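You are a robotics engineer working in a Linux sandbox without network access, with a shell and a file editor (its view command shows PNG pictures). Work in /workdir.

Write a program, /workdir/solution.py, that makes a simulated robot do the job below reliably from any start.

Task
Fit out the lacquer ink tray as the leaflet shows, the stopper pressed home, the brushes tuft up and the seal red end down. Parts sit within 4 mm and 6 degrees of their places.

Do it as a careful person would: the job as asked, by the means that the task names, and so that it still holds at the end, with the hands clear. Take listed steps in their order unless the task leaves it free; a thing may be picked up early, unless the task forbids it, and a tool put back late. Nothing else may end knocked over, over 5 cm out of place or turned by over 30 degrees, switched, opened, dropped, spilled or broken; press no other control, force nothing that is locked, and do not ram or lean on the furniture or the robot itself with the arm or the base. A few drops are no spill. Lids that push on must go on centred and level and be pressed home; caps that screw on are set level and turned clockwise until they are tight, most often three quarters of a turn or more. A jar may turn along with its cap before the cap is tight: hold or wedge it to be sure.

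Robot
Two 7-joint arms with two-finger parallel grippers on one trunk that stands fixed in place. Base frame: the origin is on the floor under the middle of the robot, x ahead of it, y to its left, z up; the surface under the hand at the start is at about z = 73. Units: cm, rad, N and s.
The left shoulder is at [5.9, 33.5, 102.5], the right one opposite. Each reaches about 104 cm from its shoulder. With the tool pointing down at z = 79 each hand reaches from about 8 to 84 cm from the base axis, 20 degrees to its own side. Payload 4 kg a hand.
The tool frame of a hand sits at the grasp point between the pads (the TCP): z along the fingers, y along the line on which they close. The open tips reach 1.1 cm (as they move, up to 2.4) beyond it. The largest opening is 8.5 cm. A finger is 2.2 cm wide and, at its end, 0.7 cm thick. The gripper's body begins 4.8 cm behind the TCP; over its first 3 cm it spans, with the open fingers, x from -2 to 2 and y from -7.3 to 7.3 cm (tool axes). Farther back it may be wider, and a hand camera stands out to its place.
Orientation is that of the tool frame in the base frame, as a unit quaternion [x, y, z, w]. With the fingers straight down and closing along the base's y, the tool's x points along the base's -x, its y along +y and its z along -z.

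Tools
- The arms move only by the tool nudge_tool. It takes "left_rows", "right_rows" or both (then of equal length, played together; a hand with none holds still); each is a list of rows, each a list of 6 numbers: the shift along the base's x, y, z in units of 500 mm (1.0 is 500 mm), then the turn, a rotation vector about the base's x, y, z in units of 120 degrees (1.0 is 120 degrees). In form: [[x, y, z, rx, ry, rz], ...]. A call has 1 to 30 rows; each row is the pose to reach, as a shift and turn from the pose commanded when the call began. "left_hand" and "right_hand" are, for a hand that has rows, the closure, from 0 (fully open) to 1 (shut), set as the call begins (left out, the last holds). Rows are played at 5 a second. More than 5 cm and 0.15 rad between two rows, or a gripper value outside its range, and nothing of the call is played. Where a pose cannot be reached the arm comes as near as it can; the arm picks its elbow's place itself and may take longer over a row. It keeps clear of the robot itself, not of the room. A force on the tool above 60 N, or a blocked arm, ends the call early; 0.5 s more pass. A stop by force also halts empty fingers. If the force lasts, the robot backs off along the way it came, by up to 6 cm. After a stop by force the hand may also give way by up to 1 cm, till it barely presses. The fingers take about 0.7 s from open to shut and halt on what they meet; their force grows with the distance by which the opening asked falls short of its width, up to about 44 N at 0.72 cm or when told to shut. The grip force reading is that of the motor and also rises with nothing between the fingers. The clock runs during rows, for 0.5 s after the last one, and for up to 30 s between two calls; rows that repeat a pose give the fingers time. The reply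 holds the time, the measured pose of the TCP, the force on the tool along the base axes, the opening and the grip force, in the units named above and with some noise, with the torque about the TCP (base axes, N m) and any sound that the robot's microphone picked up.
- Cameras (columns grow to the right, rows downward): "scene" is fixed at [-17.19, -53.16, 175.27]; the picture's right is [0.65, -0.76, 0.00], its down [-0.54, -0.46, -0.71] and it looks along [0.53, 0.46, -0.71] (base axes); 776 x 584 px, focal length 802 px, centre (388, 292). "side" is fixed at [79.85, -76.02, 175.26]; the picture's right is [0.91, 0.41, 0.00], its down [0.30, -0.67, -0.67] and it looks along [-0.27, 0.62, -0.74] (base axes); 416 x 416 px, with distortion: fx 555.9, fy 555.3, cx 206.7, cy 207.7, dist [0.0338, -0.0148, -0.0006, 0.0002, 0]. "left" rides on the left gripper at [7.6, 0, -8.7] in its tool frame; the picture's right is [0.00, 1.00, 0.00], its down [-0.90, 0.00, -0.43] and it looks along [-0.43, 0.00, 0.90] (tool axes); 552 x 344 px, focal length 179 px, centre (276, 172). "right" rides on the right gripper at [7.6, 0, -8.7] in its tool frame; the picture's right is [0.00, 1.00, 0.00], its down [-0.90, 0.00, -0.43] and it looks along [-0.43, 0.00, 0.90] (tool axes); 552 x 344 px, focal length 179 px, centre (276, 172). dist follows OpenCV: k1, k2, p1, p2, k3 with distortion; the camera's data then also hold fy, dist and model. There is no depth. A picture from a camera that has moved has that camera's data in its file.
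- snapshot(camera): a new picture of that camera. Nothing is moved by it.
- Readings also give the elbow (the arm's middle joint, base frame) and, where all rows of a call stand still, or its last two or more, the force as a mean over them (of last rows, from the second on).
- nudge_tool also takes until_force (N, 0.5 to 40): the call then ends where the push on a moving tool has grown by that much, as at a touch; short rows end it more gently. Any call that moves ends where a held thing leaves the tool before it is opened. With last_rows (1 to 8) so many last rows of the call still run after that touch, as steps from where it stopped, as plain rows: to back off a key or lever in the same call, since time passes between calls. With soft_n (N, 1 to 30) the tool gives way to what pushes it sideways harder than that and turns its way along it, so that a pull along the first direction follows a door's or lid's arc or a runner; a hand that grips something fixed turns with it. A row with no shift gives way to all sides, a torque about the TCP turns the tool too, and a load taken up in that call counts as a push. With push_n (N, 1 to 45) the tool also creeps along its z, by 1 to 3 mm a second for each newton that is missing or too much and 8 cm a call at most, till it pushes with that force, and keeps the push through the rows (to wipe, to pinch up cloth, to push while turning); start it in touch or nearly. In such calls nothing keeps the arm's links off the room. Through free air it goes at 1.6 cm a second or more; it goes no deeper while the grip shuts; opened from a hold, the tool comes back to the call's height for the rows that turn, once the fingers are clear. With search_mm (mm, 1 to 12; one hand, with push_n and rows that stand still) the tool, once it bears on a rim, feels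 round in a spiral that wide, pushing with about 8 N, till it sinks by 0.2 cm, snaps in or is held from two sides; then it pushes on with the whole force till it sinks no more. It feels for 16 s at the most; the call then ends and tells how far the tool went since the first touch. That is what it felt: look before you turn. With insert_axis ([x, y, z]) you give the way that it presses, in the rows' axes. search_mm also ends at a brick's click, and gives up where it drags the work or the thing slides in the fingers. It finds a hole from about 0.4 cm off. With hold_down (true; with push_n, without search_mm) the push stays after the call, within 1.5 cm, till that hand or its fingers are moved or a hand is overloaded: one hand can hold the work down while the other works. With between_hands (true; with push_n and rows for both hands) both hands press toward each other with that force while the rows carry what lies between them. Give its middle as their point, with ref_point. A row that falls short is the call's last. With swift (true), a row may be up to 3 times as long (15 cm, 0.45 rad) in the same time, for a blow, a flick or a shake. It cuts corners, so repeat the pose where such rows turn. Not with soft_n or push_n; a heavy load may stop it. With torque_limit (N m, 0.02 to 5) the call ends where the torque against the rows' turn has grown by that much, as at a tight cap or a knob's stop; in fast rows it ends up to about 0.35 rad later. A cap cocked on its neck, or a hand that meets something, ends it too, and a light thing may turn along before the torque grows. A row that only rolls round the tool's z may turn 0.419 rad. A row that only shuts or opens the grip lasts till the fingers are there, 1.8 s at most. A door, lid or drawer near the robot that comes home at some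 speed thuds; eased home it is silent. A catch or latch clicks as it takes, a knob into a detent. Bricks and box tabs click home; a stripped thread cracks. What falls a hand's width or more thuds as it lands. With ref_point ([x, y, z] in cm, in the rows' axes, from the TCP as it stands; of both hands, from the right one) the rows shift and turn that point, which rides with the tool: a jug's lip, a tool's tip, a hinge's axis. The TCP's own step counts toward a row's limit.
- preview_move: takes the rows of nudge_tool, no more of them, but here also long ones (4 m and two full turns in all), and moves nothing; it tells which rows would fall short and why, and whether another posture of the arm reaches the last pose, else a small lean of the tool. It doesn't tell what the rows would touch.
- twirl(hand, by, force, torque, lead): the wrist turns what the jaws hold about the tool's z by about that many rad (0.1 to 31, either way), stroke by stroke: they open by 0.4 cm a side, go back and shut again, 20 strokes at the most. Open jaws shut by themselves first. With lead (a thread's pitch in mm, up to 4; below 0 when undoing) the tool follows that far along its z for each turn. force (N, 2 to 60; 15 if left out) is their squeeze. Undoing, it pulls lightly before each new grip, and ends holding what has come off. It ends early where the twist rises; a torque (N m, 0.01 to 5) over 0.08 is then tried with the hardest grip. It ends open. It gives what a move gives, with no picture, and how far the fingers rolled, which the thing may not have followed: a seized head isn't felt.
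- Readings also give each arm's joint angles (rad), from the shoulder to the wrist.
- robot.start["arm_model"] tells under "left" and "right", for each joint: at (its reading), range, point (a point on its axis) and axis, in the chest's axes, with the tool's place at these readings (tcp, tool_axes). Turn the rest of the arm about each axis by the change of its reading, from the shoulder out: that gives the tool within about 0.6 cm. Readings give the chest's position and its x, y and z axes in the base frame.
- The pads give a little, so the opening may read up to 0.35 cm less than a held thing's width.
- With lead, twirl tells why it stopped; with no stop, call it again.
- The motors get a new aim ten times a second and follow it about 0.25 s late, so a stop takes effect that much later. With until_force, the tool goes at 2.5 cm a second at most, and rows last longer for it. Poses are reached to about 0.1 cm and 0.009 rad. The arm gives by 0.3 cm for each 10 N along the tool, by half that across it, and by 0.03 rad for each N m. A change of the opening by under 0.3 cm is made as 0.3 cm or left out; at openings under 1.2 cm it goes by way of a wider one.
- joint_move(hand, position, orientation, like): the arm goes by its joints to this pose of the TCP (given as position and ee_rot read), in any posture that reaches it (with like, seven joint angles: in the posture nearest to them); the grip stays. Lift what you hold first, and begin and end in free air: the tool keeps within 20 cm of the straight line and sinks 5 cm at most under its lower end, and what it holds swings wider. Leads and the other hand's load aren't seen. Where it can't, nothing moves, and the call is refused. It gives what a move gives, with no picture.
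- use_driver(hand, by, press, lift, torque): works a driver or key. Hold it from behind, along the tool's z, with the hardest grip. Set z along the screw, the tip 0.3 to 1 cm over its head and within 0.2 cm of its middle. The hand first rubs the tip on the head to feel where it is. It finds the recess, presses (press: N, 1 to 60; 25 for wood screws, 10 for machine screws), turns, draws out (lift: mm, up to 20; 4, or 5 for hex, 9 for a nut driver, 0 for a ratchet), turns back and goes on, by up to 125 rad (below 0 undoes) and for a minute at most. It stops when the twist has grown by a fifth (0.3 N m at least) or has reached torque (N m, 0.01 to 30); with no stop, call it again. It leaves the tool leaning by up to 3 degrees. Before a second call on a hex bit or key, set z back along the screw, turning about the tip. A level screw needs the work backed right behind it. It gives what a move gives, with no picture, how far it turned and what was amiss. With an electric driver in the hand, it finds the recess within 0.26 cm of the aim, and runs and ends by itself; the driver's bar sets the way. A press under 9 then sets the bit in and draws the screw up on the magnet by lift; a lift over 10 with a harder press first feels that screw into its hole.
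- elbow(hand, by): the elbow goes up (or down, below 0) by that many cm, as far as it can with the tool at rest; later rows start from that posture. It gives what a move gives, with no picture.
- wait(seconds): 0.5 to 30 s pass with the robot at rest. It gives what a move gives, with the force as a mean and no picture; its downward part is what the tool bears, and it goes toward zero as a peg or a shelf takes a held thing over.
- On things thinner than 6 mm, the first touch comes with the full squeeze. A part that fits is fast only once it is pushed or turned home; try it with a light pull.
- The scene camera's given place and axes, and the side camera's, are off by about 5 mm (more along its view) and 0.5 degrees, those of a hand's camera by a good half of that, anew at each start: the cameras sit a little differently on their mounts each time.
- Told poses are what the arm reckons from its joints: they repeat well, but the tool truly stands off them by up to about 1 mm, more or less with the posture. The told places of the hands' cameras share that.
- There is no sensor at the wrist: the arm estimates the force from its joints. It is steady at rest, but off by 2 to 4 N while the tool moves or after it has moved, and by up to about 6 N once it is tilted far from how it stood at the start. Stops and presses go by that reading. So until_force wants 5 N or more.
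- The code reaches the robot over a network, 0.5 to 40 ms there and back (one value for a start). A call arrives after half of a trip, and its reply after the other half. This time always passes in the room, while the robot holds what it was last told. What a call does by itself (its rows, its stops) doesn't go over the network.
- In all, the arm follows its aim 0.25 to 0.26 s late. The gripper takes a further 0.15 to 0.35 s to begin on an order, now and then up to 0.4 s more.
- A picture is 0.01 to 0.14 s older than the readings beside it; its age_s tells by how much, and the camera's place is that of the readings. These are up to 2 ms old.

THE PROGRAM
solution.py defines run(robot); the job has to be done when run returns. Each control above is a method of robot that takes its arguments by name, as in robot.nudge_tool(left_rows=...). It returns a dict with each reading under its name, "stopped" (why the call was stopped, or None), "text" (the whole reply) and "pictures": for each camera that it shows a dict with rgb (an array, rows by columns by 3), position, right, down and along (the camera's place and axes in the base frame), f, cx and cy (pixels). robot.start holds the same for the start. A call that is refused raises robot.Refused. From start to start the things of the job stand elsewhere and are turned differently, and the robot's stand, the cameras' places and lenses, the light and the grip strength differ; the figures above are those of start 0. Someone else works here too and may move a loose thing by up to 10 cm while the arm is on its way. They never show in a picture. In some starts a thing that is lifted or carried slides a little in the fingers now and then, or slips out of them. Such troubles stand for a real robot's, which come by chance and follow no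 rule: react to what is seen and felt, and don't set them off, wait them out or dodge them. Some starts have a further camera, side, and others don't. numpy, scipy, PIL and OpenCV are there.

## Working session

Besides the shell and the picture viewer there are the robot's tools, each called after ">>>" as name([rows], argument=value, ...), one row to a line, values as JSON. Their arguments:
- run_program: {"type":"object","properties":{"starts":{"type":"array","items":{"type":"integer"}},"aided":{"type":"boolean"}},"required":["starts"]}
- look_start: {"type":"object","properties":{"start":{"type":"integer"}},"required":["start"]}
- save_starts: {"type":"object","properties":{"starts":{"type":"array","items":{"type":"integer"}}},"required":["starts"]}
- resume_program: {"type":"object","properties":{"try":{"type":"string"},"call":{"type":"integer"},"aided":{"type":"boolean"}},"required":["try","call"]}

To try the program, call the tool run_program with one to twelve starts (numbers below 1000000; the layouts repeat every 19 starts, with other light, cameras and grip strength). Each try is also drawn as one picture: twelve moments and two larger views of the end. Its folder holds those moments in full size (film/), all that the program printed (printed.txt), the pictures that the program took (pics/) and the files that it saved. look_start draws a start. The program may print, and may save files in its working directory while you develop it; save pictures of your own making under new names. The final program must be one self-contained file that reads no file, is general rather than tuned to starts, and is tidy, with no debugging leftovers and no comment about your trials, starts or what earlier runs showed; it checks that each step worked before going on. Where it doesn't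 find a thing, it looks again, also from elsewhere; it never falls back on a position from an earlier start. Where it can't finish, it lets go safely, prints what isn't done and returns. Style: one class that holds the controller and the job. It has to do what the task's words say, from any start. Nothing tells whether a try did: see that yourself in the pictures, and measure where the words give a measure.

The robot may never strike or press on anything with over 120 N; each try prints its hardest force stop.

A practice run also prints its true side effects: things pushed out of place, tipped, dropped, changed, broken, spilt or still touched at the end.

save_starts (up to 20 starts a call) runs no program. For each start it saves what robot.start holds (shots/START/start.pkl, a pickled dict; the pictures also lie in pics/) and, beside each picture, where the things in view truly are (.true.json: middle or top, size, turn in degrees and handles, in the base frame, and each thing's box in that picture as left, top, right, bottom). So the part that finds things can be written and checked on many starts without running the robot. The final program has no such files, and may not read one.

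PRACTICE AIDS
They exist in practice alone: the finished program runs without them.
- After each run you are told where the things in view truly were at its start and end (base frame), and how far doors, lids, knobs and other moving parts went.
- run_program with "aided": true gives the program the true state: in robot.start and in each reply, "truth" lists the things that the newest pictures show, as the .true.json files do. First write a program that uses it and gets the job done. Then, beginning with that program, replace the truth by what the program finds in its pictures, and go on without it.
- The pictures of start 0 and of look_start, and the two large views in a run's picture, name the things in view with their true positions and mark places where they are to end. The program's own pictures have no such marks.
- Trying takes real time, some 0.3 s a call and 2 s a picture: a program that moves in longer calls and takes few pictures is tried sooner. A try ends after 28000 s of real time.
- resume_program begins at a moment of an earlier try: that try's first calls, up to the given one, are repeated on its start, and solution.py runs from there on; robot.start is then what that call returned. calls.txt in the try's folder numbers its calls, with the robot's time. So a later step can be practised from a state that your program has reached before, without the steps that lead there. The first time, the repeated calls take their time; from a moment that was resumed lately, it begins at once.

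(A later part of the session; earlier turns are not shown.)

```bash
cd /workdir && cat src/d_finder.py; cat ed.py; cat replay.py; cat build.sh
```

```text
def likelihood(features, material):
    """The logarithm of how well each colour fits the material."""
    mean, spread = np.split(np.array(COLOURS[material]), 2)
    red, yellow = unit(mean[1:])
    whiten = np.array([[1, 0, 0], [0, red, yellow], [0, -yellow, red]]) / spread[:, None]
    scores = cv2.transform(features, np.c_[whiten, -whiten @ mean] / 2)
    return -3.5 * cv2.log(cv2.transform(scores * scores, np.ones((1, 4)))) - np.float32(np.log(spread.prod()))


def lighting(view, expected, usual):
    """The colour that the light gives the board at each pixel, told from the bare board and table nearby."""
    means = np.float32([colour[:3] for colour in COLOURS.values()])
    colours = view.colours[::4, ::4] - means[expected[::2, ::2]] + means[1]
    field = np.broadcast_to(np.float32(usual), colours.shape)
    for tolerance, reach in ((2.0, 40), (1.0, 9)):
        misfit = (((colours - field) / (0.4, 0.04, 0.05) / tolerance) ** 2).sum(2, keepdims=True)
        weight = np.float32(np.isin(expected[::2, ::2, None], (1, 2)) / (1 + misfit) ** 2)
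        sums = cv2.GaussianBlur(np.dstack([weight * (colours - field), weight]), (0, 0), reach)
        field = field + sums[..., :3] / (sums[..., 3:] + 0.04)
    return cv2.resize(field, view.shape[::-1])


def sight_of(view, layers, model, board_colour):
    """What a view tells about a model, given the rendered layers of everything else.

    It has the depth that covers each pixel, the same with the borders of other things covered too, and for
    each of the model's materials how much better it explains each pixel than what is expected there.
    """
    depths = np.stack([depth for depth, _ in layers])
    expected = np.take_along_axis(np.stack([material for _, material in layers]), depths.argmin(0)[None], 0)[0]
    cover = cv2.erode(depths.min(0), np.ones((3, 3))) + 0.3
    cover[[0, -1]] = cover[:, [0, -1]] = 0
    borders = cv2.morphologyEx(expected, cv2.MORPH_GRADIENT, np.ones((3, 3))) > 0
    paper, table = (np.uint8(expected == MATERIALS.index(material)) for material in ("paper", "table"))
    borders |= cv2.dilate(paper, np.ones((7, 7))) & cv2.dilate(table, np.ones((7, 7))) > 0
    if view.features is None:
        view.features = view.colours - lighting(view, expected, board_colour) + np.float32(COLOURS["board"][:3])
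        view.best = np.max([likelihood(view.features, material) for material in MATERIALS], 0)
    background, regions, evidence = view.best - 2, {}, {}
    for index in np.unique(expected):
        region = cv2.resize(np.uint8(expected == index), view.shape[::-1], interpolation=cv2.INTER_NEAREST)
        region = regions[MATERIALS[index]] = cv2.dilate(region, np.ones((3, 3))) > 0
        known = likelihood(view.features[region][None], MATERIALS[index])[0] if index else view.best[region] - 0.5
        background[region] = np.maximum(background[region], known)
    for index in np.unique(model.faces.materials):
        evidence[index] = np.clip(likelihood(view.features, MATERIALS[index]) - background, -2, 2)
        for material in set(regions).intersection(LOOK_ALIKES.get(MATERIALS[index], ())):
            evidence[index][regions[material]] = np.minimum(evidence[index][regions[material]], 0.4)
    return SimpleNamespace(view=view, cover=cover, edge_cover=np.where(borders, 0, cover), evidence=evidence,
                           expected=expected)


def exposed(model, pose, eye):
    """Which of the model's face points can be seen from this place."""
    eye = carry(inverse(pose), eye)
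    rays = model.faces.points - eye
    shown = (rays * model.faces.normals).sum(1) < 0
    if len(model.solids) > 1:
        shown[shown] = np.min([strike(solid, eye, rays[shown])[0] for solid in model.solids], 0) > 0.995
    return shown


def witness(sight, model, pose):
    """The face and edge points that a view can tell about, for poses near this one."""
    eye = sight.view.pose[:3, 3]
    faces, edges = exposed(model, pose, eye), outline(model, pose, eye)
    distance = np.linalg.norm(carry(pose, model.middle) - eye)
    return SimpleNamespace(sight=sight, distance=distance, weight=20 / max(distance, 12),
                           points=model.faces.points[faces], normals=model.faces.normals[faces],
                           materials=model.faces.materials[faces], area=model.faces.area,
                           edges=model.edges.points[edges], along=model.edges.along[edges],
                           lengths=model.edges.length[edges])


def bearings(eyes, points, directions):
    """How far each point is from each eye, and the cosine between its direction and the way there."""
    ranges = np.sqrt((eyes ** 2).sum(1)[:, None] - 2 * eyes @ points.T + (points ** 2).sum(1))
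    return ranges, (eyes @ directions.T - (points * directions).sum(1)) / ranges


def support(witnesses, poses):
    """For each pose: the colour evidence and its area, and the length of edges found and looked for.

    Areas and lengths count as large as they appear, so a pose gains nothing by filling the same pixels otherwise.
    """
    totals = np.zeros((4, len(poses)))
    for each in witnesses:
        view, cover = each.sight.view, each.sight.cover
        eyes = carry(inverse(poses), view.pose[:3, 3])
        if len(each.points):
            pixels, depths = project(view, each.points, poses)
            ranges, cosines = bearings(eyes, each.points, each.normals)
            area = each.weight * each.area * (each.distance / ranges) ** 2 * np.maximum(cosines, 0)
            area *= unhidden(cover, pixels, depths)
            for index in np.unique(each.materials):
                pick = each.materials == index
                totals[0] += (sample(each.sight.evidence[index], pixels[:, pick]) * area[:, pick]).sum(1)
            totals[1] += area.sum(1)
        if len(each.edges):
            pixels, depths = project(view, each.edges, poses)
            run = project(view, each.edges + 0.03 * each.along, poses)[0] - pixels
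            tensor, (x, y) = sample(view.tensor, pixels), np.moveaxis(unit(run), -1, 0)
            across = tensor[..., 0] * y * y + tensor[..., 1] * x * x - 2 * tensor[..., 2] * x * y
            along = tensor[..., 0] + tensor[..., 1] - across
            ranges, cosines = bearings(eyes, each.edges, each.along)
            length = each.weight * each.lengths * each.distance / ranges * np.sqrt(1.0001 - cosines ** 2)
            length *= unhidden(each.sight.edge_cover, pixels, depths)
            totals[2] += (length * across / (across + 3 * along + EDGE_CONTRAST ** 2)).sum(1)
            totals[3] += length.sum(1)
    return totals


def merit(totals):
    return totals[0] + 1.5 * (totals[2] - 0.2 * totals[3])


def judge(sights, model, pose):
    return support([witness(sight, model, pose) for sight in sights], pose[None])[:, 0]


def quality(totals, trust=0.0):
    """How well colours and edges bear a pose out, from about 0 to 1. Trust counts as so much of a good fit."""
    return (totals[0] / 2 + totals[2] + 0.6 * trust) / (totals[1] + totals[3] + 1 + trust)


def borne_out(totals):
    """Whether a pose fits well, or at least its edges do where the colours say little."""
    return quality(totals) > SEEN or quality(totals) > 0.15 and totals[2] > 0.65 * totals[3] + 1.5


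def shape_score(model, sight, pose):
    return merit(judge([sight], model, pose))


def mark_score(sign, sight, pose):
    """How well a view shows a mark at this pose; below 0 where it should but doesn't."""
    def fine(values):
        return unit((values - cv2.GaussianBlur(values, (0, 0), 3.5)).ravel())

    view, matches = sight.view, []
    for x, y in itertools.product(np.linspace(-0.12, 0.12, 5), repeat=2):
        pixels, depths = project(view, sign.points, pose @ shift(x, y))
        if unhidden(sight.cover, pixels, depths).mean() < 0.9 or angle(view.pose[:3, 3] - pose[:3, 3], pose[:3, 2]) > 72:
            return 0.0
        matches.append(fine(sample(view.colours, pixels) @ sign.colour) @ fine(sign.pattern))
    return 10 * (max(matches) - 0.25)


def notch_score(model, window, sight, pose):
    """How well a view shows a divider at this pose, above all its notch, which differs from the wood on both sides."""
    side = unit(carry(inverse(pose), sight.view.pose[:3, 3]) - window)[1]
    points = window + np.stack(np.meshgrid(np.linspace(-1.2, 1.2, 25), [0.29 * np.sign(side)], [-0.18, 0, 0.18]), -1)[0]
    pixels, depths = project(sight.view, points, pose)
    if abs(side) < 0.2 or unhidden(sight.cover, pixels, depths).mean() < 0.9:
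        return shape_score(model, sight, pose)
    colours = cv2.blur(sample(sight.view.colours, pixels).mean(1) * (1, 3, 3), (1, 4))
    contrast = ((colours[9:16] - colours[2:9]) * (colours[9:16] - colours[16:23])).sum(1).max()
    return shape_score(model, sight, pose) + 20 * (np.sqrt(max(contrast, 0.0)) - 0.1)


def overhang(view, rod, pose):
    """How far below its noted foot a rod seems to end: at the first step away from its own colour."""
    toward = unit(carry(inverse(pose), view.pose[:3, 3]) * (1, 1, 0))
    reaches = np.arange(-2.4, 3.2, 0.03)
    lanes = np.array([carry(turn("z", bearing), toward) for bearing in (-20, 0, 20)]) * (rod.size[0] / 2 - 0.04)
    points = lanes[:, None] + np.outer(0.04 - reaches, (0, 0, 1))
    colours = sample(view.colours, project(view, points, pose)[0]).mean(0) * (1, 2, 2)
    steps = np.linalg.norm(np.roll(colours, 4, 0) - np.roll(colours, -4, 0), axis=1)
    foreign = np.maximum(np.linalg.norm(colours - np.median(colours[reaches < -1.2], 0), axis=1) - 0.25, 0)
    scores = np.tanh(steps / 0.25) - 0.1 * np.roll(np.minimum(foreign, 0.3).cumsum(), 8) - 0.35 * np.tanh(abs(reaches))
    peaks = (steps >= np.maximum(np.roll(steps, 1), np.roll(steps, -1))) & (reaches > -1.2) & (reaches < 2.9) & (scores > 0.1)
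    return reaches[peaks][scores[peaks].argmax()] if peaks.any() else 0.0


def likeliest(sights, part, pose, trust=0.0):
    """The best of a pose and its twins, and whether it is clearly better than those unlike it.

    Twins that are unlike the pose must be better than that by the trust.
    """
    if not part.twins:
        return pose, True
    rivals = pose @ np.array([np.eye(4), *part.twins])
    scores = np.array([sum(part.telltale(sight, rival) for sight in sights) for rival in rivals])
    alike = (rivals[:, None, :3, :3] * rivals[:, :3, :3]).sum((2, 3)) > 1 + 2 * np.cos(0.25)
    best = (scores + trust * alike[0]).argmax()
    return rivals[best], scores[best] - scores[~alike[best]].max() > CLEAR


def clearest(sights, model, pose, count):
    """The sights that show most of the model."""
    def shown(sight):
        pixels, depths = project(sight.view, model.edges.points, pose)
        return (unhidden(sight.cover, pixels, depths) / depths).sum()

    return sorted(sights, key=shown, reverse=True)[:count]


def rested(model, poses, floors):
    """The poses raised or lowered until they bear on what is under them."""
    points = carry(poses, np.vstack([model.edges.points[::2], model.faces.points[::3]]))
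    poses = poses.copy()
    poses[:, 2, 3] += np.clip(0, -headroom(floors[0], points), -headroom(floors[1], points))
    return poses


def leeway(model, distance):
    """The shifts and turns (rad) that each move the model by about this distance."""
    arms = np.hypot(np.roll(model.size, 1), np.roll(model.size, 2)) / 2
    return np.r_[[distance] * 3, np.minimum(1.3 * distance / arms, 0.5 * distance)]


def polish(sights, model, pose, spread, floors=None, level=False, rounds=9):
    """Climbs to the pose that suits the pictures best, by ever narrower random trials; if level, without tilting."""
    random, root, middle = np.random.default_rng(0), np.diag(spread), shift(*model.middle)
    for count in range(rounds):
        if count % 3 == 0:
            witnesses = [witness(sight, model, pose) for sight in sights]
        steps = random.standard_normal((90, 6)) @ root.T
        steps[0] = 0
        if level:
            steps[:, 3:] = np.outer(steps[:, 3:] @ pose[2, :3], pose[2, :3])
        trials = pose @ middle @ rigid(steps) @ inverse(middle)
        if floors is not None:
            trials = rested(model, trials, floors)
            steps[:, :3] = (inverse(pose @ middle) @ trials @ middle)[:, :3, 3]
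        elite = steps[np.argsort(-merit(support(witnesses, trials)))[:14]]
        root = np.linalg.cholesky(0.7 * elite.T @ elite / len(elite) + 0.12 * root @ root.T)
        pose = pose @ middle @ rigid(elite.mean(0)) @ inverse(middle)
    return pose


def settle(sights, model, pose, reach, floors):
    """Fits a pose that is known to within the reach, level on its support unless the pictures speak against that."""
    free = polish(sights, model, pose, leeway(model, reach), floors)
    level = max((polish(sights, model, levelled(model, each), leeway(model, reach), floors, True, 6) for each in (pose, free)),
                key=lambda each: merit(judge(sights, model, each)))
    gaps = [headroom(floor, carry(level, model.edges.points)) for floor in floors]
    level = align(sights, model, shift(z=-min(gaps, key=abs)) @ level, springs([0.3, 0.3, 0.03, 0.1, 0.1, 4]), (3, 2, 2))
    free = align(sights, model, free, springs([0.2] * 3 + [3] * 3), (3, 2, 2))
    tilted, even = (judge(sights, model, each) for each in (free, level))
    margin = (0.12 if gaps[0] - gaps[1] < 0.1 else 0.03) * (tilted[1] + tilted[3]) + len(sights)
    return free if merit(tilted) > merit(even) + margin else level


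def apart(model, one, other):
    """How far the model's outside moves from one pose to the other."""
    return max(clearance(carry(inverse(b) @ a, model.corners), model.solids).max() for a, b in ((one, other), (other, one)))


def laid(model, attitude):
    """The attitude moved so that the model lies on the origin."""
    return shift(*-carry(attitude, model.middle)[:2], -carry(attitude, model.corners)[:, 2].min()) @ attitude


def chart(sights, material, points):
    """How strongly the views speak for the material at each of these points; where none shows it, they don't."""
    total, weight = -1.0, 1.0
    for sight in sights:
        pixels, depths = project(sight.view, points)
        share = unhidden(sight.cover, pixels, depths - 1) * 20 / np.maximum(depths, 12)
        total, weight = total + share * sample(sight.evidence[material], pixels), weight + share
    return np.float32(np.maximum(total / weight, -0.7))


def around(point, depth, width):
    """The area that reaches this far from a point along the base's x and y."""
    return (point[0] - depth, point[0] + depth), (point[1] - width, point[1] + width)


def seeds(sights, model, attitudes, ground, area, count):
    """The likeliest places for a part that lies on the ground in one of these attitudes."""
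    pitch = 0.4
    grid = np.stack(np.meshgrid(*(np.arange(low, high, pitch) for low, high in area), [0.0], indexing="ij"), -1)[:, :, 0]
    grid[..., 2] = heights(ground, grid)
    charts, scores = {}, []
    for attitude in attitudes:
        points = carry(attitude, model.faces.points - 0.1 * model.faces.normals)
        weights = np.clip(model.faces.normals @ attitude[2, :3] + 0.25, 0, 1)
        keys = np.c_[np.round(points[:, 2] / 1.2).astype(int), model.faces.materials]
        reach, total = int(np.abs(points[:, :2]).max() / pitch) + 1, 0
        for level, index in np.unique(keys[weights > 0], axis=0):
            if (level, index) not in charts:
                charts[level, index] = chart(sights, index, grid + (0, 0, 1.2 * level))
            kernel, pick = np.zeros((2 * reach + 1,) * 2, np.float32), (keys == (level, index)).all(1)
            np.add.at(kernel, tuple(np.round(points[pick, :2] / pitch).astype(int).T + reach), weights[pick])
            total = total + cv2.filter2D(charts[level, index], -1, kernel, borderType=cv2.BORDER_REPLICATE)
        scores.append(total)
    chosen, best, peaks = np.argmax(scores, 0), np.max(scores, 0), []
    best[abs(grid[..., 2] - TABLE_HEIGHT) > 10] = -np.inf
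    for _ in range(count):
        peak = np.unravel_index(best.argmax(), best.shape)
        peaks.append(shift(*grid[peak]) @ attitudes[chosen[peak]])
        near = abs(carry(inverse(peaks[-1]), grid) - model.middle) < model.size / 2 + 1.0
        best[near.all(-1)] = -np.inf
    return peaks


def levelled(model, pose):
    """The pose turned about the model's middle into the nearest attitude in which it can lie."""
    ups = np.array([(attitude @ twin)[2, :3] for attitude in model.attitudes for twin in (np.eye(4), *model.twins)])
    if len(model.symmetries) > 4:
        bearing = np.degrees(np.arctan2(pose[2, 1], pose[2, 0]))
        ups = carry(turn("z", bearing), np.c_[np.hypot(ups[:, 0], ups[:, 1]), 0 * ups[:, 2], ups[:, 2]])
    else:
        ups = carry(model.symmetries, ups).reshape(-1, 3)
    up = pose[:3, :3] @ ups[(ups @ pose[2, :3]).argmax()]
    lean = unit(np.cross(up, (0, 0, 1))) * np.arccos(min(up[2], 1.0))
    return stepped(pose, np.r_[0, 0, 0, lean], carry(pose, model.middle))


def squared(model, pose):
    """The pose of a round model spun about its axis so that its y is level; other poses stay as they are."""
    if len(model.symmetries) <= 4:
        return pose
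    if pose[2, 2] > 0.999:
        return pose @ turn("z", -np.degrees(np.arctan2(pose[1, 0], pose[0, 0])))
    return pose @ turn("z", np.degrees(np.arctan2(pose[2, 1], pose[2, 0])))


def calibrate(views, camera):
    """The true place of a hand's camera in the tool's frame, told by the open gripper in these views.

    In their mean the gripper stays sharp while all else is washed out.
    """
    mean = SimpleNamespace(**{**vars(views[0]), "pose": camera, "image": np.mean([view.image for view in views], 0)})
    sight = SimpleNamespace(view=mean, cover=np.pad(np.full(np.array(mean.shape) // 2 - 2, 99.0, np.float32), 1))

    def agreement(pose):
        offsets, weights = edge_terms(sight, GRIPPER_OUTLINE, pose, 2)[:, 6:].T
        return weights @ (abs(offsets) < 1) / (weights.sum() + 20)

    poses = [align([sight], GRIPPER_OUTLINE, shift(*start), springs([0.3] * 6), (30, 30, 20, 20, 12, 8, 5, 3, 2, 2),
                   np.eye(4), camera[:3, 3]) for start in itertools.product((-0.4, 0.0, 0.4), repeat=3)]
    return inverse(max(poses, key=agreement)) @ camera
"""Edits on the sources: put(name, text) replaces a function or method, sub(old, new) replaces text."""
import glob,re
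def _files(): return sorted(glob.glob('/workdir/src/*.py'))
def sub(old,new,files=None):
    hits=[f for f in files or _files() if old in open(f).read()]
    assert len(hits)==1 and open(hits[0]).read().count(old)==1,(old,hits)
    s=open(hits[0]).read(); open(hits[0],'w').write(s.replace(old,new))
def put(name,text,method=False):
    ind='    ' if method else ''
    pat=re.compile(r'^(?:%s@.*\n)?%sdef %s\(.*\n(?:(?:%s    .*)?\n)*'%(ind,ind,name,ind),re.M)
    hits=[(f,m) for f in _files() if ('f_job' in f)==method for m in pat.finditer(open(f).read())]
    assert len(hits)==1,(name,len(hits))
    f,m=hits[0]; s=open(f).read(); old=m.group(0); tail=old[len(old.rstrip('\n')):]
    open(f,'w').write(s[:m.start()]+(text.strip('\n')+tail if text.strip() else '')+s[m.end():])
def meth(name,text): put(name,text,True)
from dev import *
class Run:
    def __init__(s,name):
        s.name=name; s.dir='/workdir/runs/'+name; s.S=pickle.load(open(s.dir+'/states.pkl','rb'))
        s.files=[f for f in sorted(glob.glob(s.dir+'/pics/*.png'),key=lambda f:int(os.path.basename(f).split('_')[0])) if not os.path.basename(f).startswith('000')]
        assert len(s.files)==len(s.S),(len(s.files),len(s.S)); s.cache={}
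        s.survey=[st['number'] for k,st in enumerate(s.S[:-1]) if k<24 and (st['tag'] in('overlook','survey') and not st['name'] or st['tag']=='correct_camera' and s.S[k+1]['tag']!='correct_camera')]
    def rgb(s,k): return cv2.imread(s.files[k])[...,::-1]
    def view(s,k,cameras=None):
        st=s.S[k]
        if k not in s.cache:
            rgb=s.rgb(k); v=view_of(dict(st['lens'],rgb=rgb)); v.rgb=rgb; v.hand,v.gap,v.tool,v.number=st['hand'],st['gap'],st['tool'],k; s.cache[k]=v
            if len(s.cache)>40: del s.cache[next(x for x in s.cache if x not in s.survey)]
        v=s.cache[k]; v.pose=v.tool@(cameras or s.S[-1]['cameras'])[v.hand]; return v
    def job(s,k,cls=None):
        """The job as it stood just after look k."""
        st=s.S[k]; j=(cls or InkTrayJob).__new__(cls or InkTrayJob); j.parts=KIT; j.cameras=dict(st['cameras']); j.board_colours=dict(st['colours'])
        j.poses,j.since,j.done,j.missing=dict(st['poses']),dict(st['since']),set(st['done']),set(); j.staged=set(); j.count=k+1
        j.hand,j.held,j.hold,j.grasp,j.width=st['hand'],st['held'],st['hold'],st['grasp'],st['width']
        j.reading={}
        for h in SIDE:
            last=[x for x in s.S[:k+1] if x['hand']==h][-1]
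            j.reading.update({h+'_position':last['tool'][:3,3],h+'_ee_rot':Rotation.from_matrix(last['tool'][:3,:3]).as_quat(),h+'_finger_gap':last['gap'],h+'_joint angles':last['joints']})
        j.lay_board(st['board']); j.survey_views=[s.view(x) for x in s.survey if x<=k]
        j.views=[s.view(x) for x in [x for x in range(k+1) if not s.S[x]['held']][-10:]]
        for a,b in st.get('more',{}).items(): setattr(j,a,b)
        return j
    def index(s,name=None,tag=None): return [k for k,st in enumerate(s.S) if name in (None,st['name']) and tag in (None,st['tag'])]
KIT=kit()
def err(pose,n,t):
    if t is None: return ''
    part=KIT[n]; per=360/len(part.symmetries)
    dy=(np.degrees(np.arctan2(pose[1,0],pose[0,0]))-t['yaw']+per/2)%per-per/2 if per>20 else 0
    return '%s y%.1f t%.1f/%d'%(carry(pose,part.middle)-t['centre'],dy,np.degrees(np.arccos(np.clip(pose[2,2],-1,1))),t['tilt'])
def sheet(ims,out='/workdir/v/a.png',cols=4,labels=None): mont(ims,out,cols=cols,scale=1,labels=labels)
def runs(pat): return [Run(os.path.basename(d)) for d in sorted(glob.glob('/workdir/runs/'+pat))]
def crop(v,c,r,size=200,items=(),gain=.75):
    p,d=project(v,np.array([c],float)); p=p[0]; h=max(r*179/d[0],10); f=size/2/h
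    M=np.array([[f,0,size/2-p[0]*f],[0,f,size/2-p[1]*f]])
    im=cv2.warpAffine(np.ascontiguousarray(v.rgb[...,::-1]),M,(size,size),flags=cv2.INTER_CUBIC); im=(255*(im/255.)**gain).astype(np.uint8)
    for (model,pose),col in zip(items,[(0,255,0),(255,0,255),(255,255,0),(0,0,255)]*9):
        q=project(v,carry(pose,model.edges.points[outline(model,pose,v.pose[:3,3])]))[0]@M[:,:2].T+M[:,2]
        for x in q[(abs(q)<5000).all(1)]: cv2.circle(im,(int(round(x[0])),int(round(x[1]))),1,col,-1)
    return im
def fixed_twin(pose,n,t):
    c=[pose@w for w in (np.eye(4),*KIT[n].twins)]
    return min(c,key=lambda p:np.linalg.norm(difference(p,turn('z',t['yaw']))[3:]))
def rectify(v,pose,xs,ys,z,s=24):
    g=np.stack(np.meshgrid(np.arange(*xs,1/s),np.arange(ys[1],ys[0],-1/s),[z]),-1)[:,:,0]
    return sample(np.ascontiguousarray(v.rgb[...,::-1]),project(v,g,pose)[0],cv2.INTER_CUBIC)
def truepose(n,t,az=90):
    p=turn('z',t['yaw']+az)@turn('x',t['tilt'] if t['tilt']>2 else 0)@turn('z',-az)
    return shift(*(np.array(t['centre'])-carry(p,KIT[n].middle)))@p
def surveyed(r,upto):
    k=r.survey[-1]; j=r.job(k); P=r.S[k+1]['poses']; T=r.S[k+1]['truth']; j.poses={'tray':P['tray']}; j.cameras=r.S[k+1]['cameras']; j.lay_board(P['tray'])
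    for n in list(KIT)[1:list(KIT).index(upto)]: j.poses[n]=P[n]; j.since[n]=0
    return j,T
#!/bin/bash
# ./build.sh final | ./build.sh CHEAT LIMIT TRIES
cd /workdir; cat src/*.py > solution.py
if [ "$1" != final ]; then cat hooks.py >> solution.py; echo "CHEAT, LIMIT, TRIES = $1, $2, $3" >> solution.py; fi
python -c "import ast;ast.parse(open('solution.py').read())" && wc -l solution.py
```

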